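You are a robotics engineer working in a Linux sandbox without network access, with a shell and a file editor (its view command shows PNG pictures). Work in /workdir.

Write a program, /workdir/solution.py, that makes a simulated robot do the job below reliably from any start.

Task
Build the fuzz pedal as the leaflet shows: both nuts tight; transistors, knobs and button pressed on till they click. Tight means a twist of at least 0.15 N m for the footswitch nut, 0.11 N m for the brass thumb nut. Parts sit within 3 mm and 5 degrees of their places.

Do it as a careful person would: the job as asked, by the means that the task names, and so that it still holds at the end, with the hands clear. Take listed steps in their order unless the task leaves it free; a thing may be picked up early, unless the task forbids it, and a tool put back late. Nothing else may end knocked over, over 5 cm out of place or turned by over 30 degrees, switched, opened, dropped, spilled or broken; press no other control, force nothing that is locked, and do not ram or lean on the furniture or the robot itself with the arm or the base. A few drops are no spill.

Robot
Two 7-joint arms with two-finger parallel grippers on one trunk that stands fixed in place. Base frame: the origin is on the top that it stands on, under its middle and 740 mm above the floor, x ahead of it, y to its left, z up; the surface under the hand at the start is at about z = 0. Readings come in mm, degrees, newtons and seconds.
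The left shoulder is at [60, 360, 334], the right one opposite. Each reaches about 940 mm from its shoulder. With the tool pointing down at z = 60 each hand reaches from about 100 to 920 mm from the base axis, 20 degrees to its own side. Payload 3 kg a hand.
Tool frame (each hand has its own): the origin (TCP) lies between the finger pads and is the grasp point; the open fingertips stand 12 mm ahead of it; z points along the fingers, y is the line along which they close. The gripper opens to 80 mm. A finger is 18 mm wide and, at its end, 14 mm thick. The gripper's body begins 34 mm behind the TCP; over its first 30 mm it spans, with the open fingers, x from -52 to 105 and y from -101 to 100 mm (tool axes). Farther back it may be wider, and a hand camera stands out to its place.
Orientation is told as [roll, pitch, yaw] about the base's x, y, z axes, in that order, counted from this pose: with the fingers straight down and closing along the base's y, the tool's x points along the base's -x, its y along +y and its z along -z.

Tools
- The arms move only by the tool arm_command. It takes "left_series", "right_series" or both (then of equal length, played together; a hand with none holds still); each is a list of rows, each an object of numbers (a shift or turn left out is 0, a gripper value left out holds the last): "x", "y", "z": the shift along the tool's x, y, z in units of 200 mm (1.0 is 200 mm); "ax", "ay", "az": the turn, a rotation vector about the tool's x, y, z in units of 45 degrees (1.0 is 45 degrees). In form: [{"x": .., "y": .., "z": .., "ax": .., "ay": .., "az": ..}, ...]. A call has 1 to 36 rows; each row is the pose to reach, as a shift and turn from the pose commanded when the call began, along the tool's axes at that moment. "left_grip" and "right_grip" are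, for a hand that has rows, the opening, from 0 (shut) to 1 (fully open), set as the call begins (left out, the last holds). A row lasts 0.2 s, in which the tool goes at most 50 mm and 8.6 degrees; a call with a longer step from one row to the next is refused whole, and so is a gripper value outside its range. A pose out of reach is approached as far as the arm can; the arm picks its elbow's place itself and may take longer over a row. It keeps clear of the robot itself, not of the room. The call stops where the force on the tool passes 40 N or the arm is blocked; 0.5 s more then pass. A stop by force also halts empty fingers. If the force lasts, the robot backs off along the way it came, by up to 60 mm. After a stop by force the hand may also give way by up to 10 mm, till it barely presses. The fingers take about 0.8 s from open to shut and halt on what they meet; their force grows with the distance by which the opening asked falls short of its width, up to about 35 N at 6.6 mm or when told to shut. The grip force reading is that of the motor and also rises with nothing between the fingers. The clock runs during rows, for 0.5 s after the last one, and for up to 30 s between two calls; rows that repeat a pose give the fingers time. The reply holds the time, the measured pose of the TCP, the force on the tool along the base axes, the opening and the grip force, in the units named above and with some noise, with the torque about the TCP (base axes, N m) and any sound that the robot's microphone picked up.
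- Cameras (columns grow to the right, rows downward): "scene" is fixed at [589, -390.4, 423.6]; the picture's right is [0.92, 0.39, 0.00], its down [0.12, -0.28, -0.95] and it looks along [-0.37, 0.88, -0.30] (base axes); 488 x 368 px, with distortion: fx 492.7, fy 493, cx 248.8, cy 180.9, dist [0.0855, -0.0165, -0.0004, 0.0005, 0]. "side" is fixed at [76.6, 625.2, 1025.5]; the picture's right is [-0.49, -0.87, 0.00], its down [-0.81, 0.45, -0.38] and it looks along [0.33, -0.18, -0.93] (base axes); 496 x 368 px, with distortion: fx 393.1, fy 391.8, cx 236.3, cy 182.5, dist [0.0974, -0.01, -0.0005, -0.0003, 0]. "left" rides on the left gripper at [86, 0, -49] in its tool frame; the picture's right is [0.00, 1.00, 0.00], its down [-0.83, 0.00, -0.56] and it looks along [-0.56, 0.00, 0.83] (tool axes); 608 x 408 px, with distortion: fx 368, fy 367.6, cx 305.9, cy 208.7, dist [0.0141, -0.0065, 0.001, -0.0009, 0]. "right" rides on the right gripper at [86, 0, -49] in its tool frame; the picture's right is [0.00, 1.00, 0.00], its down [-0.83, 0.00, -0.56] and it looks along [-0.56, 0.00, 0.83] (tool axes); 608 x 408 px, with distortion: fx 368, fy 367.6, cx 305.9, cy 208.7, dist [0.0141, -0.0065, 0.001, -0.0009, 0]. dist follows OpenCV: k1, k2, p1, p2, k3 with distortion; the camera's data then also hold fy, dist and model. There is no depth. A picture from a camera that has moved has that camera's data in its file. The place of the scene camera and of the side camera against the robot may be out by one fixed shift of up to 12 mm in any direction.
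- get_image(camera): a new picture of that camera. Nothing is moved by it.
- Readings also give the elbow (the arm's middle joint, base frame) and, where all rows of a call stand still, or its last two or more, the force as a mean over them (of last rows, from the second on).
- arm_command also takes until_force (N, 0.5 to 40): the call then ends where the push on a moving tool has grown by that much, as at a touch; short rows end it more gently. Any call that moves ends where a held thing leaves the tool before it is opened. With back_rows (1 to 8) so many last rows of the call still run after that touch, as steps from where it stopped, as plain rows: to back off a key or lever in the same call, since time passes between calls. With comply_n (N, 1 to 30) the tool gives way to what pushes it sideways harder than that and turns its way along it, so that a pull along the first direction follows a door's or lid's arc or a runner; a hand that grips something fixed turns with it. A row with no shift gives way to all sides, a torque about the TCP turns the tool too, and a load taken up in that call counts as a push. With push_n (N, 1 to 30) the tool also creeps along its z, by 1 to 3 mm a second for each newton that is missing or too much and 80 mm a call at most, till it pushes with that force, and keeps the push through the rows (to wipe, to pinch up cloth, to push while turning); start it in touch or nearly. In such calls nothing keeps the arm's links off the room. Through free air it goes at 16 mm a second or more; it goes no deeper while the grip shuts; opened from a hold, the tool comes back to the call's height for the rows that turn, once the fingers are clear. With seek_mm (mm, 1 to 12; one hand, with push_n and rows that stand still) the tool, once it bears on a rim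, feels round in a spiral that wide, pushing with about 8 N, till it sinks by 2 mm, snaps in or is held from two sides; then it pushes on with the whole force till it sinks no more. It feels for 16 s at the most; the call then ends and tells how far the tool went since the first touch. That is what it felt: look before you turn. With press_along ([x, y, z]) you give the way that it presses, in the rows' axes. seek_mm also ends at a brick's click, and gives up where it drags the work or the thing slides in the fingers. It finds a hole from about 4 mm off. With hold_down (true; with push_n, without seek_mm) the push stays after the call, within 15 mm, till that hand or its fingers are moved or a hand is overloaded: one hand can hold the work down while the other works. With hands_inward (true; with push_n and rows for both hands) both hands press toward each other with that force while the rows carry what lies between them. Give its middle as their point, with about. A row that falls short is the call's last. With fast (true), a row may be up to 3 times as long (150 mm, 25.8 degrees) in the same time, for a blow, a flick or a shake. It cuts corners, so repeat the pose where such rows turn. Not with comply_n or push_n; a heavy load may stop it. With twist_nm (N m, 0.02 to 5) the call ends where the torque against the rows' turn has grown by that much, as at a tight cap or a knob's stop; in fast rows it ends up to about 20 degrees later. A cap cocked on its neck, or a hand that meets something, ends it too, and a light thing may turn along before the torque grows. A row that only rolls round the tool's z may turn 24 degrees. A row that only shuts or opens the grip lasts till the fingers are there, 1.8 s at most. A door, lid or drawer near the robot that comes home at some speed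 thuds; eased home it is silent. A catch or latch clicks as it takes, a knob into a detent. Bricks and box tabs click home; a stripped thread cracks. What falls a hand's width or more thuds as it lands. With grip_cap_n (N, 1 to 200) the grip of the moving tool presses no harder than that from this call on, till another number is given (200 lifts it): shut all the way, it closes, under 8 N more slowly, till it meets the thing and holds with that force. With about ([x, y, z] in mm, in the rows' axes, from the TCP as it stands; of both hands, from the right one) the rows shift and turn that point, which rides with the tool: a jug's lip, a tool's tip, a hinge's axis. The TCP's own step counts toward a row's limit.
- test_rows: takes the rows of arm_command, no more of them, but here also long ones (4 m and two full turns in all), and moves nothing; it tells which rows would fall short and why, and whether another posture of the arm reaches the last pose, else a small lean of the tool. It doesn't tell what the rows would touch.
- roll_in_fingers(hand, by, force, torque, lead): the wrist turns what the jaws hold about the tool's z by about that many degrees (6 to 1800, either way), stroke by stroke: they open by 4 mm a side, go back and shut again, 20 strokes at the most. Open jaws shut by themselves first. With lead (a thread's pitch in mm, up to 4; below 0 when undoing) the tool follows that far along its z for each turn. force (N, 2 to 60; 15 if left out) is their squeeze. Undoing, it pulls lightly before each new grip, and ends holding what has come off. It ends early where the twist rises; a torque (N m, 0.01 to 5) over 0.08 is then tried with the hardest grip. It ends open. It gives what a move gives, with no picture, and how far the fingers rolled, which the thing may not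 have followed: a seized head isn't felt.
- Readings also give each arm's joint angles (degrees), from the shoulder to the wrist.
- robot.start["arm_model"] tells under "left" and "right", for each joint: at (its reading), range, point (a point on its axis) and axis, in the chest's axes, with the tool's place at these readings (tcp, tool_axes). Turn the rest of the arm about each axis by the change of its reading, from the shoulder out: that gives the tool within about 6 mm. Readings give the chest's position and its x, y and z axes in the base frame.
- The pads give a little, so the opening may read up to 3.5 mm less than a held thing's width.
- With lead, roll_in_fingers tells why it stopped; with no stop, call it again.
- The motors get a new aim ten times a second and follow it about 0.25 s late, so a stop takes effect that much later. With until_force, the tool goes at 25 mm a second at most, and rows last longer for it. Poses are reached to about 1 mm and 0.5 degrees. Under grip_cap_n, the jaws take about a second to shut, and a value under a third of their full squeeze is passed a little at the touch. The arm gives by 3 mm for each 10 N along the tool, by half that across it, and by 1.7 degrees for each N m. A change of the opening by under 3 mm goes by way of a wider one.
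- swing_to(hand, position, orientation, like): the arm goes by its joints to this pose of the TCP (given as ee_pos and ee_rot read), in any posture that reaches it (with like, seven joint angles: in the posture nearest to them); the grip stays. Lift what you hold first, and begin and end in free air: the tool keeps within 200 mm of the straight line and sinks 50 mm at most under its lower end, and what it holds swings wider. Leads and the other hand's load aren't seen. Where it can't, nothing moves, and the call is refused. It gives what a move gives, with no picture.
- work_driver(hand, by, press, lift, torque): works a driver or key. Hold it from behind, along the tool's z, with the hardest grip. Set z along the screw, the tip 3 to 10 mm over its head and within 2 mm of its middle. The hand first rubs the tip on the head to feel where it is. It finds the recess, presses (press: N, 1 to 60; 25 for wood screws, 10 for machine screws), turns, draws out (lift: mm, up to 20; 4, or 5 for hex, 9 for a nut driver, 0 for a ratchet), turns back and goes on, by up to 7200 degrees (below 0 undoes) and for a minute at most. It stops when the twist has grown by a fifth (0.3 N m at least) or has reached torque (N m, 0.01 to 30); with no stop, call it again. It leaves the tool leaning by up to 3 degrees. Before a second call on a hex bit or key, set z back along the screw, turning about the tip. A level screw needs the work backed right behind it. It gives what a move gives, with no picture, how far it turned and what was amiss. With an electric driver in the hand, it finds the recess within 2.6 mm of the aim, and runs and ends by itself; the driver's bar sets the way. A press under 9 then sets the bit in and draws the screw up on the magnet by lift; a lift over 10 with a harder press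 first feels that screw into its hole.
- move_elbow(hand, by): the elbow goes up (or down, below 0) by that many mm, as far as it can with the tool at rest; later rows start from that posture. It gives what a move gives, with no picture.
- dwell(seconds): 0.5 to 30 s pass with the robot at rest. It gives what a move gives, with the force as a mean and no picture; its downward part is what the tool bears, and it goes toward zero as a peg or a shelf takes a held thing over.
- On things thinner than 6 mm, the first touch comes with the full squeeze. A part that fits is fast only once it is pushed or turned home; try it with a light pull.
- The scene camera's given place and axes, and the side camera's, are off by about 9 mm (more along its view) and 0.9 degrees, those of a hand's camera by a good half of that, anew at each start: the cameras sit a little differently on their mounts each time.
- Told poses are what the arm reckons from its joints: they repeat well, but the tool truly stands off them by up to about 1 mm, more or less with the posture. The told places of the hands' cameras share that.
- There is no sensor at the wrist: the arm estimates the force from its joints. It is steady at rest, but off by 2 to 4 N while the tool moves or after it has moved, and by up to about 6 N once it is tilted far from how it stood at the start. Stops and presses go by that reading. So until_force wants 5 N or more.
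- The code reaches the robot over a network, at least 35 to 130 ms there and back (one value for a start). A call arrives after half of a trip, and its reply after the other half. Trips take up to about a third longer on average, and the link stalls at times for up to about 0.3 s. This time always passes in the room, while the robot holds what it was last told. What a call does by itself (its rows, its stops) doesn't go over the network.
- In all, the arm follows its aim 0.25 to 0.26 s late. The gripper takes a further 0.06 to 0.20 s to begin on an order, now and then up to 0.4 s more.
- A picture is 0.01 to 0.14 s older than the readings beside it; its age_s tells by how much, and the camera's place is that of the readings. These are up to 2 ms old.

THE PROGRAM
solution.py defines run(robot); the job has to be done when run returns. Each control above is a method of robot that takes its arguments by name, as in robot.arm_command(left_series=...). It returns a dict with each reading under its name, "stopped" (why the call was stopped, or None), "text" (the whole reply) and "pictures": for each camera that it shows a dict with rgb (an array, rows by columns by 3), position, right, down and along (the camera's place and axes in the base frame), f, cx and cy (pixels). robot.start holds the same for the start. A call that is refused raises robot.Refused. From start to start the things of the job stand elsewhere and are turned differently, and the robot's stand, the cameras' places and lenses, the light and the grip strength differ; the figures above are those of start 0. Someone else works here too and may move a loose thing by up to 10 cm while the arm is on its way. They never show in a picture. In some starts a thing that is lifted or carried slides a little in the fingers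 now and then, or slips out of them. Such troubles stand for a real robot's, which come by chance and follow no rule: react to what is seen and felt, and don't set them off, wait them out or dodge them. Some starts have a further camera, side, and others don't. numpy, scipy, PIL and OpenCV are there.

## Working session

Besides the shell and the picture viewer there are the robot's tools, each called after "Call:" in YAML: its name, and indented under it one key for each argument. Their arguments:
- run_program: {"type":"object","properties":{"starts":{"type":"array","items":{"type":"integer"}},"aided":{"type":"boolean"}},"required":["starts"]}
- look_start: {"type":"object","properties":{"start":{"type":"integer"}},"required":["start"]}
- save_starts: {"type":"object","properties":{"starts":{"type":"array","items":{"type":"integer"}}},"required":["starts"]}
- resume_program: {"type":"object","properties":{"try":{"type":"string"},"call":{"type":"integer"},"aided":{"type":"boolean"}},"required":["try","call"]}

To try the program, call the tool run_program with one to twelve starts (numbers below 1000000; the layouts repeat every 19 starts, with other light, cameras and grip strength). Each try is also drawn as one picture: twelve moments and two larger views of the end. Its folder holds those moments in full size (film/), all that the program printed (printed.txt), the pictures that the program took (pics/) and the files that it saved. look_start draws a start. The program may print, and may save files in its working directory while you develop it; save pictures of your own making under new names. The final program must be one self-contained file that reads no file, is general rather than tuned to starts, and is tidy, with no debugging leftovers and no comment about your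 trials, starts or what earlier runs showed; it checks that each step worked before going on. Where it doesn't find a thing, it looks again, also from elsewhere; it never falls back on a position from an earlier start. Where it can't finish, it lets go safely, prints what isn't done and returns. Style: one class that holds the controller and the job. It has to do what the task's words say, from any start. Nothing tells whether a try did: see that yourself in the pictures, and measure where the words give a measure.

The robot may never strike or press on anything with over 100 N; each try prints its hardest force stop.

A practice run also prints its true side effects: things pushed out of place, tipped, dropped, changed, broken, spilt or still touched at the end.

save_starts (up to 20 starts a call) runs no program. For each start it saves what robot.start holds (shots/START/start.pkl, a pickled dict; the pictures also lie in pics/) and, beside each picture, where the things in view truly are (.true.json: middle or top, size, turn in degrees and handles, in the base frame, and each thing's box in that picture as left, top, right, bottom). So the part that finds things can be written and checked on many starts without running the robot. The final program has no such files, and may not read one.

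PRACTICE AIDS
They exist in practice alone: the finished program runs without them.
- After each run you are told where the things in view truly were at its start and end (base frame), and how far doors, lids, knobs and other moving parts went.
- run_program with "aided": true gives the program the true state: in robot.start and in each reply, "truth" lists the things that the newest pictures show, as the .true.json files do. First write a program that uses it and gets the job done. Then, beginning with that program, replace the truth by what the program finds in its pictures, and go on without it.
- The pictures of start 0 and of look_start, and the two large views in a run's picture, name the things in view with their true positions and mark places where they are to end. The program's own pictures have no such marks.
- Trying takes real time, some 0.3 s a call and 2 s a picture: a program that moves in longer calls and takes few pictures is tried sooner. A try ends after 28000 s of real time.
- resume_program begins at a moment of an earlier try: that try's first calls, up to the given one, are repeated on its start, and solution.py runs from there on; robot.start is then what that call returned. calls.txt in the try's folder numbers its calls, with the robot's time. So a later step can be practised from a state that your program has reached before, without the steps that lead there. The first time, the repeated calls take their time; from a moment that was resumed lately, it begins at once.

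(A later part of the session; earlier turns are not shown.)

```bash
cd /workdir; cat src/20_arm.py
```

```text
    # ---------------------------------------------------------------- kinematics

    def make_arm(self, hand):
        model = self.robot.start['arm_model'][hand]
        side = -1 if hand == 'left' else 1
        sign = np.array([side, 1, side, -1, side, -1, side])
        zero = np.array([0, 0, 0, 0, 0, 180, 45 * side])
        limits = np.sort(np.radians(np.array(model['range']) * sign[:, None] + zero[:, None]), axis=1)
        arm = SimpleNamespace(
            name=hand, sign=sign, zero=zero, low=limits[:, 0], high=limits[:, 1],
            shoulder=np.add(model['point'][0], self.robot.start['chest position']),
            flange=frame(z=WRIST_TO_TCP), calibrated=False, misses=0, load=None, roadmap=None, refused=[],
            parked=PARKED + np.radians(zero) * (np.arange(7) == 6))
        arm.low[4], arm.high[4], arm.high[5] = np.radians([-135, 135, 195])
        self.note(self.robot.start, arm)
        arm.flange = frame(z=WRIST_TO_TCP, yaw=45 * round(heading(inverse(self.links(arm, arm.q)[0, 7]) @ arm.pose) / 45))
        arm.aim, arm.camera = arm.pose, inverse(arm.pose) @ self.camera_pose(self.robot.start['pictures'][hand])
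        return arm

    @staticmethod
    def links(arm, postures):
        """The frames of the seven links and of the tool, for each posture."""
        postures = np.atleast_2d(postures)
        frames = np.zeros((len(postures), 8, 4, 4))
        pose = np.eye(4)
        pose[:3, 3] = arm.shoulder
        for joint, (along, twist, up) in enumerate(LINKS):
            c, s = np.cos(postures[:, joint]), np.sin(postures[:, joint])
            ct, st = np.cos(np.radians(twist)), np.sin(np.radians(twist))
            step = np.zeros((len(postures), 4, 4))
            step[:, :3, 0] = np.c_[c, s * ct, s * st]
            step[:, :3, 1] = np.c_[-s, c * ct, c * st]
            step[:, :3, 2] = 0, -st, ct
            step[:, :, 3] = along, -st * up, ct * up, 1
            pose = frames[:, joint] = pose @ step
        frames[:, 7] = pose @ arm.flange
        return frames

    @staticmethod
    def postures(arm, poses, step=5):
        """All postures that give the tool poses, by the last joint's angle, and the pose that each one gives."""
        last = np.arange(arm.low[6] + 0.05, arm.high[6], np.radians(step))
        index = np.repeat(np.arange(len(poses)), len(last))
        q7 = np.tile(last, len(poses))[:, None]
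        hub = (np.asarray(poses) @ inverse(arm.flange))[index]
        x6 = hub[:, :3, 0] * np.cos(q7) - hub[:, :3, 1] * np.sin(q7)
        y6 = -hub[:, :3, 2]
        z6 = np.cross(x6, y6)
        reach = hub[:, :3, 3] - LINKS[6][0] * x6 - arm.shoulder
        bend, upper, fore = LINKS[3][0], LINKS[2][2], LINKS[4][2]
        a, b = np.hypot(upper, bend), np.hypot(fore, bend)
        found = []

        def dot(u, v):
            return (u * v).sum(1, keepdims=True)

        with np.errstate(invalid='ignore', divide='ignore'):
            q4 = np.arccos((a * a + b * b - dot(reach, reach)) / (2 * a * b))
            q4 += np.arctan2(upper, bend) + np.arctan2(fore, bend) - 2 * np.pi
            across = bend * (np.cos(q4) - 1) + upper * np.sin(q4)
            along = fore - bend * np.sin(q4) + upper * np.cos(q4)
            spread = np.arccos(along / np.hypot(dot(reach, x6), dot(reach, y6)))
            for wrist in BOTH:
                q6 = (np.arctan2(dot(reach, x6), dot(reach, y6)) + wrist * spread + 1) % (2 * np.pi) - 1
                z5 = x6 * np.sin(q6) + y6 * np.cos(q6)
                x4 = (reach - along * z5) / across
                q5 = np.arctan2(dot(x4, z6), dot(x4, x6 * np.cos(q6) - y6 * np.sin(q6)))
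                z3, x3 = x4 * np.sin(q4) + z5 * np.cos(q4), x4 * np.cos(q4) - z5 * np.sin(q4)
                for lean in BOTH:
                    q1, q2 = np.arctan2(lean * z3[:, 1:2], lean * z3[:, :1]), lean * np.arccos(z3[:, 2:])
                    x2 = np.c_[np.cos(q1) * np.cos(q2), np.sin(q1) * np.cos(q2), -np.sin(q2)]
                    q3 = np.arctan2(x3[:, 1:2] * np.cos(q1) - x3[:, :1] * np.sin(q1), dot(x3, x2))
                    found.append(np.c_[q1, q2, q3, q4, q5, q6, q7])
        found, index = np.vstack(found), np.tile(index, 4)
        valid = ((found > arm.low + 0.04) & (found < arm.high - 0.04)).all(1)
        return found[valid], index[valid]

    def follow(self, arm, postures, poses):
        """The postures that the arm takes on a short straight move to the poses, and whether it gets there."""
        postures = np.atleast_2d(postures).copy()
        for _ in range(10):
            frames = self.links(arm, postures)
            tool = frames[:, 7]
            turn = Rotation.from_matrix(poses[..., :3, :3] @ tool[:, :3, :3].transpose(0, 2, 1)).as_rotvec()
            error = np.c_[(poses[..., :3, 3] - tool[:, :3, 3]) / 300, turn]
            axes = frames[:, :7, :3, 2]
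            rates = np.concatenate([np.cross(axes, tool[:, None, :3, 3] - frames[:, :7, :3, 3]) / 300, axes], 2)
            step = rates @ np.linalg.solve(rates.transpose(0, 2, 1) @ rates + 1e-4 * np.eye(6), error[..., None])
            step = step[..., 0] * np.minimum(1, 0.3 / (np.abs(step).max(1) + 1e-9))
            postures += step
            if np.abs(error).max() < 1e-3:
                break
        inside = ((postures > arm.low + 0.015) & (postures < arm.high - 0.015)).all(1)
        return postures, inside & (np.abs(error).max(1) < 3e-3)

    def balls(self, arm, postures):
        frames = self.links(arm, postures)[:, BALLS[:, 0].astype(int)]
        return (frames[..., :3, :3] @ BALLS[:, 1:4, None])[..., 0] + frames[..., :3, 3]

    # ---------------------------------------------------------------- clearances

    def room_gap(self, points):
        """Distance of points from the walls, the leaflets, the mast and the feet of both arms."""
        x, y, z = np.moveaxis(points, -1, 0)
        u, v, _ = np.moveaxis(carry(inverse(self.leaflet), points), -1, 0)
        gaps = [self.wall - y, y + 540, self.leaflet[0, 3] + 205 - x,
                solid(z * np.sin(LEAFLET_LEAN) - u * np.cos(LEAFLET_LEAN), v - 210, z - 268),
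                solid(np.hypot(x, y) - 50, z - 70), solid(np.abs(x + 24) - 96, np.abs(y) - 28, np.abs(z - 92) - 16),
                np.hypot(x + 15 + 0.1 * z, y) - 28]
        for arm in self.arms:
            ahead, aside = x - arm.shoulder[0], y - arm.shoulder[1]
            gaps.append(solid(np.hypot(ahead - np.clip(ahead, -90, 0), aside) - 73 + 0.08 * z.clip(0, 140), z - 140))
            gaps.append(solid(np.abs(ahead + 70) - 88, np.abs(aside) - 94, z - 22))
        return np.min(gaps, 0)

    def tool_gap(self, poses, load=None):
        """The least distance of the hand and its load from the room, and from the zone that the robot keeps free."""
        hand = BALLS[BALLS[:, 0] == 7]
        marks = carry(poses, KEEP_OFF[:, :3])
        gaps = self.room_gap(carry(poses, hand[:, 1:4])) - hand[:, 4]
        gaps[:, -1] += 10
        gaps = [gaps] + [length(marks[..., :2] - arm.shoulder[:2] * (1.07, 0.983)) - KEEP_OFF[:, 3] + 2 for arm in self.arms]
        if load:
            gaps.append(self.room_gap(carry(poses @ load.grip, self.cloud(load.kind, 25))) + 8)
        return np.hstack(gaps).min(1)

    def arm_gap(self, arm, postures, beside=None):
        """The least distance of the arm from the room and the robot; the other arm is parked unless its posture is given."""
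        postures = np.atleast_2d(postures)
        balls, radius = self.balls(arm, postures), BALLS[:, 4]
        other, limb = self.other(arm), (BALLS[:, 0] > 0) & (BALLS[:, 0] < 7)
        gap = (np.minimum(self.room_gap(balls[:, limb]), balls[:, limb, 2] - 25) - radius[limb]).min(1)
        folded = np.degrees(postures[:, 3] - 0.3 * postures[:, 4]) + 179
        gap = np.min([gap, self.wall - 60 - balls[:, 0, 1], 5 + 6 * folded], 0)
        for mine, theirs, sizes in ((OUTER_BALLS, balls[:, INNER_BALLS], radius[INNER_BALLS] + 8),
                                    (slice(4, None), self.balls(other, other.parked if beside is None else beside), radius + 5)):
            own = balls[:, mine]
            square = (own ** 2).sum(2)[:, :, None] + (theirs ** 2).sum(2)[:, None] - 2 * own @ theirs.transpose(0, 2, 1)
            gap = np.minimum(gap, (np.sqrt(square.clip(0)) - radius[mine, None] - sizes).min((1, 2)))
        return np.minimum(gap, self.tool_gap(self.links(arm, postures)[:, 7], arm.load))

    def lowest(self, arm, poses):
        """The height of the lowest point of the hand and its load, at one or more tool poses."""
        points = self.hand_corners(arm.gap)
        if arm.load:
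            points = np.vstack([points, carry(arm.load.grip, self.cloud(arm.load.kind, 25))])
        return carry(poses, points)[..., 2].min(-1)

    def cloud(self, kind, step=3.0):
        """Points on a part's edges and sides and, for the cover, on its top."""
        solids = SHAPES[kind] + [rim(x, y, 2 * a, z) for form, x, y, a, _, low, high in SHAPES[kind] if form == 'cylinder'
                                 for z in np.arange(low + 2 * step, high, 2 * step)]
        if kind == 'cover':
            solids.append(box(0, 0, 140, 20, 43, 43))
        return self.edges(solids, step)[:, :3]

    @staticmethod
    def hand_corners(opening):
        return np.vstack([HAND_CORNERS] + [(x, side * (opening / 2 + 14), 12) for x in (-9, 9) for side in BOTH])

    def hand_gap(self, poses, opening, things):
        """For each tool pose, how near the hand is to the things; below zero if it meets the table or the guitar."""
        poses, half = np.asarray(poses), opening / 2
        _, y, z = np.moveaxis(carry(poses, self.hand_corners(opening)), -1, 0)
        z[:, :-4] -= GUITAR_HEIGHT * (y[:, :-4] < self.wall - WORK_WIDTH - 10)
        gaps = np.where(z.min(1) > 0.8, 100.0, -1.0)
        for thing in things:
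            near = (length(thing.pose[:3, 3] - poses[:, :3, 3]) < 300) & (gaps > 0)
            points = carry(thing.pose, self.cloud(thing.kind))
            x, y, z = np.moveaxis((points - poses[near, None, :3, 3]) @ poses[near, :3, :3], -1, 0)
            y = np.abs(y)
            parts = [solid(np.abs(x) - 9, np.abs(y - half - 7) - 7, z - 12), solid(np.abs(x) - 32, y - 102, z + 34),
                     solid(np.abs(x) - 11, np.abs(y - half - 15) - 11, z + 10), solid(np.abs(x - 26) - 78, y - 22, z + 46),
                     solid(np.hypot(x, y) - 58, z + 110)]
            gaps[near] = np.minimum(gaps[near], np.min(parts, (0, 2)))
        return gaps

    def other(self, arm):
        return self.arms[arm is self.arms[0]]

    @staticmethod
    def idle(arm):
        return np.abs(arm.q - arm.parked).max() < 0.3

    # ---------------------------------------------------------------- moving

    @staticmethod
    def note(reply, arm):
        roll, pitch, yaw = reply[arm.name + '_ee_rot']
        arm.pose = frame(*reply[arm.name + '_ee_pos'], yaw, pitch, roll) @ DOWN
        arm.q = np.radians(np.array(reply[arm.name + '_joint angles']) * arm.sign + arm.zero)
        arm.gap = reply[arm.name + '_finger_gap']
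        arm.force = np.array(reply[arm.name + '_force'])
        arm.twist = reply[arm.name + '_wrist_torque'][2]

    def call(self, control, **arguments):
        reply = getattr(self.robot, control)(**arguments)
        for arm in self.arms:
            self.note(reply, arm)
        return reply

    def foresee(self, arm, changes):
        """The postures that the arm picks for itself over rows of shifts and turns."""
        postures = [arm.q]
        for change in changes:
            postures.append(self.follow(arm, postures[-1], arm.aim @ nudge(change))[0][0])
        return postures

    def send(self, arm, changes, opening=None, **options):
        """Play rows of shifts and turns, unless the arm would touch something; the reply tells whether they were stopped."""
        postures = self.foresee(arm, changes)
        gaps = self.arm_gap(arm, postures, self.other(arm).q)
        if gaps.min() < min(-10, gaps[0] - 3):
            self.trace('foreseen', gaps, np.degrees(arm.q).round())
            arm.refused += postures
            raise RuntimeError('the arm has no room for a move')
        options[arm.name + '_series'] = [dict(zip(('x', 'y', 'z', 'ax', 'ay', 'az'), row.tolist()))
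                                         for row in np.array(changes) / np.repeat([200, 45], 3)]
        if opening is not None:
            options[arm.name + '_grip'] = float(np.clip(opening / 80, 0, 1))
        reply = self.call('arm_command', **options)
        arm.aim = arm.pose if reply['stopped'] or 'out of reach' in reply['text'] else arm.aim @ nudge(changes[-1])
        self.check_load(arm, reply)
        if reply['stopped'] and not options.keys() & {'until_force', 'twist_nm'}:
            raise RuntimeError('the hand was stopped on its way')
        return reply

    def check_load(self, arm, reply):
        if arm.load and (arm.gap < arm.load.width - 3 or 'left the tool' in str(reply['stopped'])):
            thing, arm.load = arm.load, None
            self.lose(thing, arm.pose[:3, 3])
            raise RuntimeError(f'the {thing.kind} slipped out of the fingers')

    def move(self, arm, *poses, step=35.0, opening=None, **options):
        """Take the tool straight to one pose after the other, in shorter rows where long ones would swing the joints far."""
        for fineness in (1, 2, 4):
            rows = [np.zeros(6)]
            for pose in poses:
                leg = offset(arm.aim, pose) - rows[-1]
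                count = fineness * np.ceil(max(length(leg[:3]) / step, length(leg[3:]) / 7))
                rows += list(rows[-1] + np.linspace(0, 1, int(np.clip(count, 1, 36 // len(poses))) + 1)[1:, None] * leg)
            if np.abs(np.diff(self.foresee(arm, rows), axis=0)).max() < 0.25:
                break
        return self.send(arm, rows[1:] or rows, opening, **options)

    def roll(self, arm, angle, opening=None, push=0.0, step=23.0, **options):
        """Set the fingers, then roll the tool about its own axis, pushed so much farther along it."""
        angles = np.linspace(0, angle, int(abs(angle) / step) + 2)
        rows = [FIXED] + [(0, 0, push * (1 + abs(turn) / 600), 0, 0, turn) for turn in angles]
        return self.send(arm, rows, opening, **options)

    def settle(self, arm, pose):
        """Go to a pose in free air and take out what the arm is then still off by."""
        reply = self.move(arm, pose)
        for _ in range(2):
            error = offset(arm.pose, pose)
            if reply['stopped'] or length(error[:2]) < 0.6 and abs(error[2]) < 1.5 and length(error[3:]) < 0.5:
                break
            reply = self.move(arm, arm.aim @ nudge(error))
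        return reply

    @staticmethod
    def allowed(arm, postures):
        """Which postures are not like one to which the robot refused to swing."""
        return np.all([np.abs(postures - old).max(1) > 0.35 for old in arm.refused] + [np.ones(len(postures))], 0)

    def route(self, arm, goal):
        """Postures by which the arm can swing to the goal, clear of everything, or None."""
        def gaps(postures):
            heights = self.lowest(arm, self.links(arm, postures)[:, 7])
            return np.minimum(self.arm_gap(arm, postures, self.other(arm).q), heights - TRAVEL_FLOOR + 20)

        ends = np.array([arm.q, goal])
        margin = min(20.0, gaps(ends).min() - 2)
        if arm.roadmap is None:
            random = np.random.default_rng(0)
            side = np.sign(arm.shoulder[1])
            poses = [frame(x, y * side, z, yaw) @ DOWN for x, y, z, yaw in
                     random.uniform([150, -100, 200, -180], [560, 480, 620, 180], (400, 4))]
            arm.roadmap = random.permutation(self.postures(arm, poses, 25)[0])[:900]
        tools = self.links(arm, ends)[:, 7]
        nodes = [arm.parked[None], arm.roadmap]
        for shift in ((0, 0, 30), (0, 0, 60), (0, 0, 130), (60, 0, 100), (-50, 0, 100), (60, -60, 100), (60, 60, 100)):
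            lifted, reached = self.follow(arm, ends, frame(*shift) @ tools)
            nodes.append(lifted[reached])
        nodes = np.vstack(nodes)
        nodes = np.vstack([ends, nodes[(gaps(nodes) > 25) & self.allowed(arm, nodes)]])
        weights = np.array([1.5, 1.5, 1.5, 1.2, 1, 1, 0.5])
        remaining = length((nodes - goal) * weights)
        tolls = 0.3 + bool(arm.load) * (self.links(arm, nodes)[:, 7, 2, 3] - tools[:, 2, 3].max()).clip(0) / 100
        queue, parents = [(0.0, 0.0, 0, 0)], {}
        for _ in range(4000):
            if not queue:
                break
            _, cost, node, parent = heapq.heappop(queue)
            if node in parents:
                continue
            count = int(np.abs(nodes[node] - nodes[parent]).max() / 0.05) + 2
            leg = np.linspace(nodes[parent], nodes[node], count)
            near = np.minimum(length(leg - ends[0]), length(leg - ends[1]))
            if node and (gaps(leg) < np.minimum(20, margin + 30 * near)).any():
                continue
            parents[node] = parent
            if node == 1:
                path = [1]
                while path[0]:
                    path.insert(0, parents[path[0]])
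                return nodes[path]
            costs = cost + length((nodes - nodes[node]) * weights) + tolls
            for after in np.r_[1, np.argsort(costs + remaining)[:30], np.argsort(costs)[:30]]:
                heapq.heappush(queue, (costs[after] + 1.5 * remaining[after], costs[after], after, node))
        return None

    def swing(self, arm, start, end):
        """Swing along one leg of a route, in halves where need be; False if the arm did not get to its end."""
        track = self.links(arm, np.linspace(start, end, 9))[:, 7]
        bow = track[:, :3, 3] - np.linspace(track[0, :3, 3], track[-1, :3, 3], 9)
        angles = Rotation.from_matrix((track[-1] @ DOWN)[:3, :3]).as_euler('xyz', degrees=True)
        reply = None
        if length(bow).max() < 120 and track[:, 2, 3].min() > track[[0, -1], 2, 3].min() - 30:
            try:
                reply = self.call('swing_to', hand=arm.name, position=track[-1, :3, 3].tolist(),
                                  orientation=angles.tolist(), like=((np.degrees(end) - arm.zero) * arm.sign).tolist())
            except self.robot.Refused as refusal:
                self.trace('swing refused', refusal, arm, np.degrees(arm.q).round(1).tolist(), np.degrees(end).round(1).tolist())
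        if reply is None:
            middle = (start + end) / 2
            return np.abs(end - start).max() > 0.3 and self.swing(arm, start, middle) and self.swing(arm, middle, end)
        there = not reply['stopped'] and length(offset(arm.pose, track[-1])[:3]) < 8
        self.trace('swing', arm, end, there)
        arm.aim = track[-1] if there else arm.pose
        self.check_load(arm, reply)
        return there

    def travel(self, arm, goal):
        """Park the other arm and swing to a posture; False if there is no way."""
        other = self.other(arm)
        if goal is not arm.parked and not self.idle(other) and not self.travel(other, other.parked):
            return False
        for _ in range(3):
            if np.abs(arm.q - goal).max() < 0.01:
                return True
            path = self.route(arm, goal)
            if path is None:
                break
            missed = next((end for start, end in zip(path, path[1:]) if not self.swing(arm, start, end)), None)
            if missed is None:
                return True
            if (missed == goal).all():
                break
            arm.refused.append(missed)
        arm.refused.append(goal)
        return False

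    def options(self, arm, poses, rise=0.0, margin=5.0, start=None):
        """The best posture for each tool pose that the arm can take and also reach from `rise` above it.

        Gives (cost, index of the pose, posture above it), cheapest first. Postures like `start` are cheaper.
        """
        poses = np.reshape(poses, (-1, 4, 4))
        free = np.flatnonzero(self.tool_gap(poses) > margin) if len(poses) else []
        if not len(free):
            return []
        low, index = self.postures(arm, poses[free], 5 if len(free) < 40 else 10)
        if not len(low):
            return []
        index = free[index]
        slack = np.minimum(low - arm.low, arm.high - low)
        cost = (np.clip(0.45 - slack, 0, None) ** 2).sum(1) * 25 + 0.25 * (low[:, [2, 4]] ** 2).sum(1)
        cost += 8 * np.clip(low[:, 3] + 0.8, 0, None) + self.whim * self.random.random(len(poses))[index]
        cost += 0.12 * length(low - arm.q) if start is None else 0.6 * length((low - start) * (1, 1, 1, 1, 1, 1, 0.3))
        gap = np.concatenate([self.arm_gap(arm, low[first:first + 500]) for first in range(0, len(low), 500)])
        cost += ((45 - gap).clip(0) / 20) ** 2 + ((15 - gap).clip(0) / 4) ** 2
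        order = np.lexsort((cost, index))
        order = order[gap[order] > margin]
        order = order[np.arange(len(order)) - np.searchsorted(index[order], index[order]) < 8]
        high, index, cost = low[order], index[order], cost[order]
        for share in (0.5, 1) if rise and len(order) else ():
            high, reached = self.follow(arm, high, above(poses[index], rise * share))
            cost = np.where(reached & (self.arm_gap(arm, high) > margin), cost, np.inf)
        cost += 3 * (np.abs(high - low[order]).max(1, initial=0) - 0.7).clip(0)
        best, usable = {}, np.flatnonzero(np.isfinite(cost) & self.allowed(arm, high))
        for i in usable[np.argsort(cost[usable])]:
            best.setdefault(index[i], (cost[i], index[i], high[i]))
        return list(best.values())
```

```bash
cd /workdir; cat src/30_see.py
```

```text
    # ---------------------------------------------------------------- seeing

    def look(self, arm):
        picture = self.robot.get_image(camera=arm.name)['pictures'][arm.name]
        return self.make_view(arm, picture)

    @staticmethod
    def make_view(arm, picture):
        rgb = cv2.GaussianBlur(np.asarray(picture['rgb'], np.float32), (0, 0), 0.6)
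        fingers = [box(0, side * (arm.gap / 2 + 8), 20, 17, -40, 13) for side in BOTH]
        screens = [(fingers, np.eye(4))] + ([(SHAPES[arm.load.kind], arm.load.grip)] if arm.load else [])
        return SimpleNamespace(
            arm=arm, tool=arm.pose, rgb=rgb, screens=screens, load=arm.load, lines=None, tints=None,
            focal=np.array([picture['f'], picture.get('fy', picture['f'])]),
            centre=np.array([picture['cx'], picture['cy']]), bend=picture.get('dist', np.zeros(5)))

    @staticmethod
    def project(view, points, into=None):
        local = carry(inverse(view.tool @ view.arm.camera) if into is None else into, points)
        depth = np.maximum(local[..., 2], 1)
        x, y = local[..., 0] / depth, local[..., 1] / depth
        square = np.minimum(x * x + y * y, 2)
        k1, k2, p1, p2 = view.bend[:4]
        scale = 1 + square * (k1 + k2 * square) + 2 * (p2 * x + p1 * y)
        return np.stack([(x * scale + p2 * square) * view.focal[0] + view.centre[0],
                         (y * scale + p1 * square) * view.focal[1] + view.centre[1]], -1)

    @staticmethod
    def framed(view, pixels, border=5):
        height, width = np.array(view.rgb.shape[:2]) - 1
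        return (np.abs(pixels[..., 0] - width / 2) < width / 2 - border) & (np.abs(pixels[..., 1] - height / 2) < height / 2 - border)

    @staticmethod
    def sample(view, pixels, image=None):
        grid = pixels.reshape(len(pixels), -1, 2).astype(np.float32)
        values = cv2.remap(view.rgb if image is None else image, grid, None, cv2.INTER_LINEAR)
        return values.reshape(*pixels.shape[:-1], -1)

    @staticmethod
    def stroke(start, end, step):
        """Points along a straight edge, each with its direction."""
        span = np.subtract(end, start)
        size = length(span)
        count = int(np.ceil(size / step / (1 + size / 80)))
        return np.r_[start, span / max(size, 1e-6)] + np.r_[span, 0, 0, 0] * ((np.arange(count) + 0.5) / max(count, 1))[:, None]

    def edges(self, solids, step):
        """Points on the edges of the solids, each with its direction."""
        key, found = (*solids, step), []
        if key not in self.known_edges:
            for form, x, y, a, b, low, high in solids:
                if form == 'box':
                    ring = [(x - a, y - b), (x + a, y - b), (x + a, y + b), (x - a, y + b)]
                    for corner, before in zip(ring, ring[-1:] + ring):
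                        found.append(self.stroke((*corner, low), (*corner, high), step))
                        found += [self.stroke((*corner, z), (*before, z), step) for z in {low, high}]
                else:
                    turn = np.linspace(0, 2 * np.pi, max(12, int(2 * np.pi * a / step)), endpoint=False)
                    c, s = np.cos(turn), np.sin(turn)
                    found += [np.c_[x + r * c, y + r * s, z + 0 * c, -s, c, 0 * c] for z, r in {(low, a), (high, b)}]
            self.known_edges[key] = np.vstack(found)
        return self.known_edges[key]

    def flanks(self, solids, eye, step):
        """Points on the sides of the cylinders as they are seen from the eye, each with its direction."""
        found = [np.zeros((0, 6))]
        for _, x, y, a, b, low, high in (each for each in solids if each[0] == 'cylinder'):
            toward = np.arctan2(eye[1] - y, eye[0] - x)
            aside = np.arccos(a / max(a, np.hypot(eye[0] - x, eye[1] - y)))
            for angle in (toward - aside, toward + aside):
                c, s = np.cos(angle), np.sin(angle)
                found.append(self.stroke((x + a * c, y + a * s, low), (x + b * c, y + b * s, high), step))
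        return np.vstack(found)

    @staticmethod
    def hidden(points, eye, solids, grow=-0.1):
        """Which points have one of the solids between them and the eye."""
        rays = eye - points
        rays[np.abs(rays) < 1e-9] = 1e-9
        covered = np.zeros(len(points), bool)
        for form, x, y, a, b, low, high in solids:
            if low == high:
                continue
            if form == 'cylinder':
                a = b = min(a, b)
            one = (np.array([x - a - grow, y - b - grow, low - 0.01]) - points) / rays
            two = (np.array([x + a + grow, y + b + grow, high + grow]) - points) / rays
            enter, leave = np.minimum(one, two), np.maximum(one, two)
            if form == 'cylinder':
                off = points[:, :2] - (x, y)
                square, mixed = (rays[:, :2] ** 2).sum(1), (off * rays[:, :2]).sum(1)
                root = np.sqrt(np.maximum(mixed ** 2 - square * ((off ** 2).sum(1) - (a + grow) ** 2), 0))
                enter[:, :2], leave[:, :2] = ((-mixed - root) / square)[:, None], ((root - mixed) / square)[:, None]
            covered |= np.maximum(enter.max(1), 0) < np.minimum(leave.min(1), 1)
        return covered

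    @staticmethod
    def round_off(points, directions, eye, radius=2.0):
        """The battery's edge points moved onto the outline of its rounded edges, and which ones lie on it."""
        half = np.abs(points).max(0) / (1, 1, 2)
        points = points - (0, 0, half[2])
        core = points.clip(radius - half, half - radius)
        normals = np.cross(directions, eye - core - (0, 0, half[2]))
        normals *= np.sign((normals * (points - core)).sum(1, keepdims=True)) / length(normals)[:, None]
        seen = (normals * (points - core) >= 0).all(1) & ((points == core).sum(1) == 1)
        return core + radius * normals + (0, 0, half[2]), seen

    def in_sight(self, view, points, thing=None):
        """Which points are in the picture and not behind the fingers, their load or a known thing."""
        eye = (view.tool @ view.arm.camera)[:3, 3]
        seen = self.framed(view, self.project(view, points))
        screens = [(solids, view.tool @ pose) for solids, pose in view.screens[:1 if thing and thing is view.load else 2]]
        screens += [(SHAPES[other.kind], other.pose) for other in self.known(thing)
                    if len(points) and length(other.pose[:3, 3] - points).min() < 160]
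        for solids, pose in screens:
            into = inverse(pose)
            seen &= ~self.hidden(carry(into, points), carry(into, eye), solids, 0.3)
        return seen

    def outline(self, view, thing, pose=None, step=1.2):
        """The thing's edge points that show in the picture: in its own frame, as pixels, and their normals."""
        pose = thing.pose if pose is None else pose
        eye = (inverse(pose) @ view.tool @ view.arm.camera)[:3, 3]
        points, directions = np.hsplit(np.vstack([self.edges(SHAPES[thing.kind], step), self.flanks(SHAPES[thing.kind], eye, step)]), 2)
        if thing.kind == 'battery':
            points, seen = self.round_off(points, directions, eye)
        else:
            seen = ~self.hidden(points, eye, SHAPES[thing.kind])
        seen &= self.in_sight(view, carry(pose, points), thing)
        pixels = self.project(view, carry(pose, points[seen]))
        along = self.project(view, carry(pose, points[seen] + 0.05 * directions[seen])) - pixels
        return points[seen], pixels, along[:, ::-1] * (-1, 1) / (length(along)[:, None] + 1e-9)

    def nearest_edges(self, view, pixels, normals, reach):
        """How far along its normal each pixel is from an edge in the picture, and how clear that edge is."""
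        steps = np.arange(-reach - 1, reach + 1.01, 0.5)
        colours = self.sample(view, pixels[:, None] + steps[:, None] * normals[:, None])
        slope = length(colours[:, 2:] - colours[:, :-2])
        contrast = slope / (colours[:, 1:-1].mean(2) + 25)
        peaks = (slope[:, 1:-1] >= slope[:, :-2]) & (slope[:, 1:-1] > slope[:, 2:])
        merit = peaks * np.minimum(contrast[:, 1:-1], 0.3) * np.exp(-1.5 * (steps[2:-2] / reach) ** 2)
        rows, best = np.arange(len(pixels)), merit.argmax(1) + 1
        before, peak, after = slope[rows, best - 1], slope[rows, best], slope[rows, best + 1]
        misses = steps[best + 1] + 0.25 * (before - after) / np.minimum(before - 2 * peak + after, -1e-6)
        return misses, np.clip((contrast[rows, best] - 0.03) / 0.1, 0, 1) * peaks.any(1)

    def fit(self, things, views, spread, camera_spread=FIXED, reaches=(4, 2.5, 1.5, 1.5), guides=None):
        """Shift the things, and the camera on its mount, till their edges lie on those of the pictures.

        The spreads say how far each may be off along and about its axes. Guides, poses of the things as the
        camera saw them, stand in for the pictures. Gives the share of edge points that were found, and their number.
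        """
        arm = views[0].arm
        stiffness = 2 / (np.r_[np.tile(spread, len(things)), camera_spread] + 1e-4) ** 2
        total = np.zeros(len(stiffness))
        for reach in reaches:
            blocks = []
            for number, thing in enumerate(things):
                for view in (view for view in views if not guides or (number, id(view)) in guides):
                    points, pixels, normals = self.outline(view, thing)
                    if len(points) < 4:
                        continue
                    into = inverse(view.tool @ arm.camera) @ thing.pose
                    local = carry(into, points)
                    pull = np.c_[normals, -(normals * local[:, :2]).sum(1) / local[:, 2]] * view.focal[0] / local[:, 2:]
                    rates = np.zeros((len(points), len(total)))
                    own = pull @ into[:3, :3]
                    rates[:, 6 * number:6 * number + 6] = np.c_[own, np.radians(np.cross(points, own))]
                    rates[:, -6:] = -np.c_[pull, np.radians(np.cross(local, pull))]
                    misses, clear = self.nearest_edges(view, pixels, normals, reach)
                    if guides:
                        misses = ((self.project(view, points, guides[number, id(view)]) - pixels) * normals).sum(1)
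                        clear = np.ones(len(points))
                    blocks.append((rates, misses, clear))
            if not blocks:
                return 0.0, 0
            rates, misses, clear = map(np.concatenate, zip(*blocks))
            change = np.zeros(len(total))
            for _ in range(8):
                weighted = rates.T * (clear / (1 + ((misses - rates @ change) / (reach / 3.5)) ** 2) ** 2)
                change = np.linalg.solve(weighted @ rates + np.diag(stiffness), weighted @ misses - stiffness * total)
            total += change
            for thing, own in zip(things, change.reshape(-1, 6)):
                thing.pose = thing.pose @ nudge(own)
            arm.camera = arm.camera @ nudge(change[-6:])
        return np.mean(np.minimum(2 * clear, 1) * (np.abs(misses - rates @ change) < 0.9)), len(misses)

    @staticmethod
    def line_maps(view):
        """For two tolerances and eight directions, how clearly (0 to 255) an edge with that normal is near each pixel."""
        if view.lines is None:
            level = cv2.blur(view.rgb.mean(2), (3, 3)) + 25
            across, down = (cv2.Sobel(view.rgb, -1, *order, scale=1 / 8) / level[..., None] for order in ((1, 0), (0, 1)))
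            maps = []
            for angle in np.arange(8) * np.pi / 8:
                c, s = float(np.cos(angle)), float(np.sin(angle))
                normal, along = (np.sqrt(cv2.transform(slope * slope, np.ones((1, 3))))
                                 for slope in (across * c + down * s, down * c - across * s))
                merit = np.clip((normal - 1.3 * along - 0.015) * 2550, 0, 255).astype(np.uint8)
                maps.append([cv2.GaussianBlur(cv2.dilate(merit, np.ones((size, size))), (0, 0), 0.5 * size) for size in (3, 6)])
            view.lines = np.swapaxes(maps, 0, 1)
        return view.lines

    def match(self, view, thing, pose, shifts, tolerance):
        """How well the thing's edges fit the picture at each shift from the pose."""
        points, _, normals = self.outline(view, thing, pose, 2.5)
        if len(points) < 8:
            return np.zeros(len(shifts))
        keep = slice(None, None, len(points) // 120 + 1)
        pixels = self.project(view, carry(pose, points[keep]) + shifts[:, None])
        turn = np.round(np.arctan2(normals[keep, 1], normals[keep, 0]) * 8 / np.pi).astype(int) % 8
        inside = self.framed(view, pixels, 1)
        columns, rows = np.moveaxis(np.round(pixels).astype(int) * inside[..., None], -1, 0)
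        return (self.line_maps(view)[tolerance][turn, rows, columns] * inside).mean(1) / 255

    def search(self, view, thing, radius, turns=(0,), depths=(0,)):
        """Put the thing where it fits the picture best: within the radius, among the turns and the shifts along the view."""
        camera = view.tool @ view.arm.camera
        pixel = length((camera - thing.pose)[:3, 3]) / view.focal[0]
        tolerance = int(radius > 25 * pixel)
        steps = np.arange(0, radius, (2 * tolerance + 1.5) * pixel)
        steps = np.r_[-steps[:0:-1], steps]
        shifts = np.stack(np.meshgrid(steps, steps, 0), -1).reshape(-1, 3)
        shifts = shifts[length(shifts) <= radius]
        poses = [frame(*camera[:3, 2] * depth) @ turned(thing.pose, thing.pose[:3, 3], turn) for turn in turns for depth in depths]
        scores = np.array([self.match(view, thing, pose, shifts, tolerance) for pose in poses])
        number, shift = np.unravel_index(scores.argmax(), scores.shape)
        thing.pose = frame(*shifts[shift]) @ poses[number]
```

```bash
cd /workdir; cat src/40_find.py
```

```text
    # ---------------------------------------------------------------- finding

    def colours(self, view, points):
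        """The picture's colours at the points, and which of the points are in it."""
        pixels = self.project(view, points.reshape(-1, 3))
        ahead = carry(inverse(view.tool @ view.arm.camera), points.reshape(-1, 3))[:, 2] > 20
        inside = self.framed(view, pixels, 1) & ahead
        columns, rows = np.round(pixels * inside[:, None]).astype(int).T
        return view.rgb[rows, columns].reshape(points.shape), inside.reshape(points.shape[:-1])

    def step_between(self, views, one, other, measure, full):
        """For each row of points, how much of it shows a step in a measure of colour from one side to the other."""
        total = 0
        for view in views:
            (first, seen), (second, seen_too) = self.colours(view, one), self.colours(view, other)
            total += (np.clip((measure(second) - measure(first)) / full, -1, 1) * seen * seen_too).mean(-1)
        return total

    def find_room(self, views):
        """Find the blue wall beside the table and the leaflet that stands on it."""
        def blueness(rgb):
            return (rgb[..., 2] - rgb[..., 0]) / (rgb.sum(-1) + 30)

        def brightness(rgb):
            return np.log(rgb.sum(-1) + 20)

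        ends = np.arange(480.0, 1100, 1.5)
        edge = np.stack(np.broadcast_arrays(np.arange(150.0, 620, 10), ends[:, None], 0), -1)
        steps = sum(self.step_between(views, edge - (0, gap, 0), edge + (0, gap, 0), blueness, 0.08) for gap in (2.5, 8, 30))
        self.wall = ends[steps.argmax()] + WALL_GAP

        def outline(inset):
            slope = np.array([np.sin(LEAFLET_LEAN), 0, np.cos(LEAFLET_LEAN)])
            return np.array([slope * inset + (0, across, 0) for across in np.linspace(-200, 200, 30)]
                            + [slope * up + (0, side * (210 - inset), 0) for side in BOTH for up in np.linspace(10, 280, 15)])

        best = (530, self.wall - 420, 0)
        for spans, pitch, inset in (((120, 200, 6), (8, 8, 3), 7), ((12, 16, 3), (2, 2, 1), 3)):
            axes = [np.arange(middle - span, middle + span + 0.1, step) for middle, span, step in zip(best, spans, pitch)]
            tries = np.stack(np.meshgrid(*axes), -1).reshape(-1, 3)
            poses = np.array([frame(yaw=yaw) for yaw in axes[2]])[np.searchsorted(axes[2], tries[:, 2])]
            poses[:, :2, 3] = tries[:, :2]
            steps = self.step_between(views, carry(poses, outline(-inset)), carry(poses, outline(inset)), brightness, 0.3)
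            best = tries[steps.argmax()]
        self.leaflet = frame(best[0] - 3, best[1], 0, best[2])
        self.trace('room', self.wall, best, steps.max())

    def look_round(self):
        """Raise the hands over all that stands on the table, then look for the wall and the leaflet."""
        left = self.arms[0]
        for arm in self.arms:
            self.move(arm, frame(z=max(0, 400 - arm.pose[2, 3])) @ arm.aim)
            if arm.pose[0, 3] > 560:
                self.move(arm, frame(560 - arm.pose[0, 3]) @ arm.aim)
        self.wall = max(self.wall, left.pose[1, 3] + 115)
        views = []
        for yaw in (0, 90):
            poses = [frame(x, y, z, yaw + turn) @ DOWN for x in (330, 380) for y in (250, 300) for z in (400, 440)
                     for turn in (-10, 0, 10)]
            if self.go(left, poses) is not None:
                views.append(self.look(left))
        self.find_room(views)
        return views

    @staticmethod
    def camera_pose(picture):
        pose = frame(*picture['position'])
        pose[:3, :3] = Rotation.from_matrix(np.c_[picture['right'], picture['down'], picture['along']]).as_matrix()
        return pose

    def open_to(self, eye, spots):
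        """Which spots on the table are not behind an arm's column, the mast or the leaflet."""
        rays = spots[:, None] + np.array([0.02, 0.06, 0.12, 0.2, 0.3, 0.45, 0.6, 0.8])[:, None] * (eye - spots)[:, None]
        gaps = [length(rays[..., :2] - arm.shoulder[:2]) - 70 for arm in self.arms]
        return np.min(gaps + [self.room_gap(rays)], (0, 2)) > 0

    def table_spots(self, middle=None, radius=np.inf):
        """Spots of the table where parts may lie; one lost near a given point may also lie among the guitar's."""
        width = WORK_WIDTH if middle is None else WORK_WIDTH + 110
        spots = np.array([(x, y, 8.0) for x in np.arange(20, self.leaflet[0, 3] + 80, 25)
                          for y in np.arange(self.wall - 30, self.wall - width, -25)])
        near = True if middle is None else length(spots[:, :2] - middle[:2]) < radius
        return spots[(self.room_gap(spots) > 8) & near]

    def survey(self, spots, turn=0):
        """Take pictures till nearly all of the spots have been seen from two sides."""
        cells = np.unique(np.round(spots[:, :2] / 120), axis=0) * 120
        choices = []
        for arm in self.arms:
            poses = [self.aimed(arm, np.r_[cell, 0], (0, -45, 310), yaw + turn, lean)
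                     for cell in cells for yaw in range(0, 360, 45) for lean in (8, 26)]
            view = self.blank(arm)
            for cost, number, posture in self.options(arm, poses, margin=25):
                view.tool = poses[number]
                eye = (view.tool @ arm.camera)[:3, 3]
                pixels = self.project(view, spots)
                seen = self.framed(view, pixels * (1, 1.2), 22) & (length(spots - eye) < 1.5 * eye[2])
                seen[seen] = self.open_to(eye, spots[seen])
                sides = (eye - spots) / length(eye - spots)[:, None]
                choices.append(SimpleNamespace(arm=arm, posture=posture, cost=cost, seen=seen, sides=sides))
        taken, views = [], []
        while choices and len(views) < 16:
            def gain(choice):
                known = sum(old.seen * np.clip(length(old.sides - choice.sides) / 0.5, 0.2, 0.55) for old in taken) + 0 * choice.seen
                worth = (choice.seen * np.where(known == 0, 2, known < 0.6)).sum()
                return worth / (4 + 0.5 * choice.cost + length(choice.posture - choice.arm.q) + 2 * self.idle(choice.arm)) * (worth > 7)
            gains = [gain(choice) for choice in choices]
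            if max(gains) == 0:
                break
            choice = choices.pop(int(np.argmax(gains)))
            if self.travel(choice.arm, choice.posture):
                taken.append(choice)
                views.append(self.look(choice.arm))
        self.trace('survey', len(views), [t.arm.name[0] for t in taken], np.bincount(sum(t.seen for t in taken)))
        return views

    @staticmethod
    def tints(view):
        """For each colour, how surely (0 to 255) each pixel has it, judged against the grey of the table."""
        if view.tints is None:
            rgb = view.rgb + 4
            small = cv2.resize(view.rgb, None, fx=0.25, fy=0.25, interpolation=cv2.INTER_AREA).astype(np.uint8)
            around = cv2.resize(cv2.medianBlur(small, 21), rgb.shape[1::-1]).astype(np.float32) + 4
            cast = np.median(rgb[::8, ::8] / rgb[::8, ::8].mean(2, keepdims=True), (0, 1))
            red, green, blue = np.moveaxis(np.log(rgb / cast), -1, 0)
            ratio = np.log(rgb / around)
            level = ratio.mean(2)

            def ramp(values, low, high):
                return np.clip((values - low) / (high - low), 0, 1)

            tints = {'red': ramp(red - green, 0.25, 0.5) * ramp(green - blue, 0.45, 0.25),
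                     'yellow': ramp(green - blue, 0.3, 0.6) * ramp(red - green, -0.05, 0.08),
                     'green': ramp(green - red, 0.035, 0.11) * ramp(green - blue, 0, 0.1),
                     'blue': ramp(blue - red, 0.3, 0.6) * ramp(blue - green, 0.1, 0.25),
                     'dark': ramp(level, -0.15, -0.5), 'light': ramp(level, 0.05, 0.25),
                     'odd': ramp(np.abs(level) + 2 * np.ptp(ratio, axis=2), 0.1, 0.35)}
            tints['light'] *= 1 - tints['yellow']
            tints.update({'not ' + name: 1 - values for name, values in tints.items()})
            tints['plain'] = 1 - np.max([tints[name] for name in ('red', 'yellow', 'green', 'blue')], 0)
            view.tints = {name: (255 * values).astype(np.uint8) for name, values in tints.items()}
        return view.tints

    def tinted(self, view, colour, points):
        pixels = self.project(view, points)
        inside = self.framed(view, pixels, 1)
        columns, rows = np.moveaxis(np.round(pixels).astype(int) * inside[..., None], -1, 0)
        return np.where(inside, self.tints(view)[colour][rows, columns] / 255, 0.5)

    def painted(self, view, way, poses, least=0.0):
        """How well the picture has the colours of a thing that rests in some way at each of the poses."""
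        scores, grounds = np.ones(len(poses)), poses @ inverse(way.rest)
        for colour, patch in way.paint:
            points, live = self.edges([patch], max(patch[3] / 4, 4))[:, :3], scores > least
            scores[live] *= 0.1 + 0.9 * self.tinted(view, colour, carry(grounds[live], points)).mean(-1)
        return scores

    def ways_to_rest(self, thing, spots):
        """How a thing may rest near the spots: on which points, in which attitude, and what colours it then shows."""
        kind, level = thing.kind, np.eye(4)
        table, paint = spots * (1, 1, 0), PAINT[kind]
        if thing.seat is not None and any(other.seat is not None for other in self.things[1:]):
            ways = [(table + (0, 0, thing.seat[2, 3]), level, paint)]
        else:
            ways = [(table, level, paint + PAINT_ALONE[kind])]
        if thing.near is not None and kind not in LARGE:
            tops = [carry(other.pose, np.array([(x, y, top) for x in np.arange(12 - a, a, 20) for y in np.arange(12 - b, b, 20)]))
                    for other in self.known() if other.kind in LARGE and length(other.pose[:3, 3] - spots).min() < 60
                    for _, _, _, a, b, _, top in SHAPES[other.kind][:1]]
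            ways += [(points, level, paint) for points in tops]
            if kind in BLIND_HOLES:
                ways.append((table, resting(kind, -1), paint + PAINT_ALONE[kind][:1]))
            if kind != 'battery':
                rest, colour = resting(kind, 0), paint[0][0]
                long, wide, middle = -2 * rest[0, 3], 2 * rest[2, 3], rest[2, 3]
                paint = [(colour, rim(0, 0, 3, middle)), (colour, box(0, 0, long - 4, wide - 5, middle, middle))]
                ways += [(table, rest, paint + [('not ' + colour, box(0, 0, long + 14, wide + 14, middle, middle))])]
                ways += [(points, rest, paint) for points in tops]
        return [SimpleNamespace(kind=kind, points=points, rest=rest, paint=paint) for points, rest, paint in ways]

    def proposals(self, view, way):
        """The poses at which the picture looks most like a thing that rests in some way, with their scores."""
        colour, (_, x, y, radius, _, z, _) = way.paint[0]
        turns = range(0, 360 // len(SYMMETRY[way.kind]), 6) if way.kind in SYMMETRY else (0,)
        turns = turns if attitude(way.rest) else range(0, 180, 15)
        steps = np.arange(-12, 12.1, 4 if way.kind in SYMMETRY else 2)
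        spots = way.points + (0, 0, 8)
        shown = self.in_sight(view, spots) & self.open_to((view.tool @ view.arm.camera)[:3, 3], spots)
        points = (way.points[shown, None] + [(u, v, 0) for u in steps for v in steps]).reshape(-1, 3)
        for u, v in ((radius, 0), (0, radius)):
            points = points[self.tinted(view, colour, points[:, None] + [(u, v, z), (-u, -v, z)]).max(1, initial=0) > 0.55]
        points = points[::len(points) * len(turns) // 30000 + 1]
        poses = np.tile([frame(yaw=turn) @ frame(-x, -y) @ way.rest for turn in turns], (len(points), 1, 1))
        poses[:, :3, 3] += np.repeat(points, len(turns), 0)
        scores, found = self.painted(view, way, poses, 0.2), []
        while len(found) < (3 if way.kind in SYMMETRY else 6) and scores.max(initial=0) > 0.2:
            found.append((scores.max(), poses[scores.argmax()]))
            scores[length(poses[:, :3, 3] - found[-1][1][:3, 3]) < 16] = 0
        return found

    @staticmethod
    def search_turns(thing):
        return SEARCH_TURNS.get(thing.kind, (0,)) if attitude(thing.pose) else range(-15, 16, 5)

    def judge(self, way, pose, views):
        """Fit a thing near the pose in each view that shows it; gives it with a score, from 0 to 1, for its likeness."""
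        thing, results, label = SimpleNamespace(kind=way.kind, pose=pose, score=0.0), [], 0.0
        middle = carry(pose, np.array([[0, 0, 8.0]]))
        for view in views:
            along, eye = (view.tool @ view.arm.camera)[:3, 2:].T
            if not (self.framed(view, self.project(view, middle), 14)[0] and self.in_sight(view, middle + (0, 0, 4))[0]
                    and self.open_to(eye, middle)[0]):
                continue
            thing.pose = pose
            rough = not view.arm.calibrated
            self.search(view, thing, 6 + 12 * rough, self.search_turns(thing), CAMERA_ERRORS if rough and thing.kind in LARGE else (0,))
            share, count = self.fit([thing], [view], self.sliding(thing, 3, 8 * rough, 3), reaches=(3 + 3 * rough, 2, 1.5))
            paint = self.painted(view, way, thing.pose[None])[0]
            grounded = frame(*along * (pose[2, 3] - thing.pose[2, 3]) / along[2]) @ thing.pose
            results.append((share * np.sqrt(paint), (count + 1) / length(eye - middle[0]) ** 2, grounded))
            if thing.kind == 'battery':
                reds = self.colours(view, carry(thing.pose, np.array([LABEL, LABEL * (-1, -1, 1)])))[0][..., 0].sum(1)
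                label += share * (reds[0] - reds[1]) / (reds.sum() + 1)
        if results:
            scores, weights, poses = map(np.array, zip(*results))
            best = poses[np.argmax(scores ** 3 * weights)]
            thing.pose = best @ frame(yaw=180 * (label < 0))
            thing.score = np.average(scores, weights=weights * scores + 1e-12) * len(scores) / (len(scores) + 0.3)
            if all(view.arm.calibrated for view in views):
                thing.score /= 1 + (np.average(length(poses[:, :2, 3] - best[:2, 3]), weights=weights * scores + 1e-12) / 7) ** 2
        return thing

    def overlaps(self, thing):
        """Whether a known thing at the same level takes up the place of this one."""
        def ground(one):
            return one.pose @ inverse(resting(one.kind, attitude(one.pose)))

        for other in self.known(thing):
            for one, two in ((thing, other), (other, thing)):
                form, _, _, a, b, _, _ = SHAPES[one.kind][0]
                x, y, z = np.abs((inverse(ground(one)) @ ground(two))[:3, 3])
                if z < 1 + 4 * (one.kind not in LARGE and two.kind not in LARGE) and (
                        solid(x - a, y - b) < 4 if form == 'box' else np.hypot(x, y) < a + 4):
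                    return True
        return False

    def sightings(self, thing, views, spots):
        """The things like this one that the views may show near the spots or, if it was lost, in a seat."""
        found = []
        for way in self.ways_to_rest(thing, spots):
            tried, most = [], 10 if len(way.points) > 30 and attitude(way.rest) else 4
            for _, pose in sorted((each for view in views for each in self.proposals(view, way)), key=lambda each: -each[0]):
                ground = pose @ inverse(way.rest)
                if len(tried) < most and not self.overlaps(SimpleNamespace(kind=way.kind, pose=pose)) and all(
                        length(offset(ground, old) * (1, 1, 1, 0, 0, 0.5 * abs(pose[2, 2]))) > 9 for old in tried):
                    tried.append(ground)
            turns = range(0, 360, 360 if attitude(way.rest) else 30)
            found += [self.judge(way, ground @ frame(yaw=turn) @ way.rest, views) for ground in tried for turn in turns]
        step = self.todo[0]
        if thing.near is not None and thing.kind == step.kind and self.host(step).pose is not None:
            way = SimpleNamespace(kind=thing.kind, rest=np.eye(4), paint=PAINT[thing.kind])
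            found += [self.judge(way, self.host(step).pose @ step.seat @ frame(z=z), views)
                      for z in {'lay': (0,), 'press': (1, 4), 'screw': (1, 4, 7)}[step.way]]
        return found

    def agreement(self, thing, pose, views):
        """How well the edges of all that is built together with a thing fit the views, with the thing at the pose."""
        self.put(thing, pose)
        return sum(self.match(view, part, part.pose, np.zeros((1, 3)), 0)[0]
                   for view in views for part in self.known() if part.seat is not None)

    def detect(self, things, views, spots):
        """Give a pose to those of the things that the views show near the spots."""
        for kinds in (LARGE, ('battery', 'footswitch'), PAINT.keys() - SYMMETRY.keys()):
            wanted = {thing.kind: thing for thing in things if thing.kind in kinds and thing.pose is None}
            candidates = [each for thing in wanted.values() for each in self.sightings(thing, views, spots)]
            for candidate in sorted(candidates, key=lambda candidate: -candidate.score):
                thing = next((thing for thing in things if thing.kind == candidate.kind and thing.pose is None), None)
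                if thing and candidate.score > 0.4 and not self.overlaps(candidate):
                    poses = [candidate.pose @ frame(yaw=turn) for turn in (0, 180)[:1 + (thing.kind == 'cover' and thing.seat is not None)]]
                    self.put(thing, max(poses, key=lambda pose: self.agreement(thing, pose, views)) if poses[1:] else poses[0])
                    self.trace('found', candidate.kind, candidate.score, thing.pose[:3, 3], heading(thing.pose), attitude(thing.pose))
            self.candidates = getattr(self, 'candidates', []) + candidates

    def known(self, but=None):
        """The things whose places are known and that are in no hand."""
        return [thing for thing in self.things if thing.pose is not None and thing is not but
                and not among(thing, [arm.load for arm in self.arms])]

    def put(self, thing, pose):
        """Note a thing's place, and that of all that is built together with it."""
        thing.pose = pose
        if thing.seat is not None:
            for other in self.things:
                if other.seat is not None:
                    other.pose = pose @ inverse(thing.seat) @ other.seat

    def lose(self, thing, near=None):
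        """Forget where a thing is, with all that is built together with it."""
        near = thing.pose[:3, 3] if near is None else near
        for other in self.things:
            if other is thing or other.seat is not None and thing.seat is not None:
                other.pose, other.near, other.misfits = None, near, 0

    def missing(self):
        """The parts to look for: the lost loose ones, and the topmost large one of a lost pedal."""
        lost = [thing for thing in self.things if thing.pose is None and thing.kind in HOLDS]
        built = [thing for kind in LARGE for thing in lost if thing.kind == kind and thing.seat is not None]
        return built[:1] + [thing for thing in lost if thing.seat is None]

    def find_all(self):
        """Look the whole table over, and calibrate the cameras on a large part."""
        views = self.look_round()
        spots = self.table_spots()
        close = self.survey(spots)
        self.detect([thing for thing in self.things if thing.kind in LARGE], close, spots)
        for arm in sorted(self.arms, key=lambda arm: arm is not close[-1].arm):
            if any(view.arm is arm for view in close):
                self.calibrate(arm, close)
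        self.find_room(views + close)
        for thing in self.things:
            thing.pose = None
        self.detect(self.things, close, spots)

    def find_missing(self):
        """Look for lost parts: round where they were, all over the table, and at last as if no other part were known."""
        if self.things[0].pose is not None and any(thing.kind == self.todo[0].kind in TIGHT for thing in self.missing()):
            self.lose(self.things[0])
        for radius, turn, afresh in ((135, 0, False), (np.inf, 15, False), (np.inf, 30, True)):
            if self.missing():
                for thing in self.known() * afresh:
                    if thing.kind in HOLDS and thing.pose is not None:
                        self.lose(thing)
                spots = np.unique(np.vstack([self.table_spots(thing.near, radius) for thing in self.missing()]), axis=0)
                views = self.survey(spots, turn)
                self.detect(self.missing() + [thing for thing in self.things if thing.kind not in HOLDS], views, spots)
        if self.missing():
            raise RuntimeError(f'the {self.missing()[0].kind} is nowhere to be seen')
```

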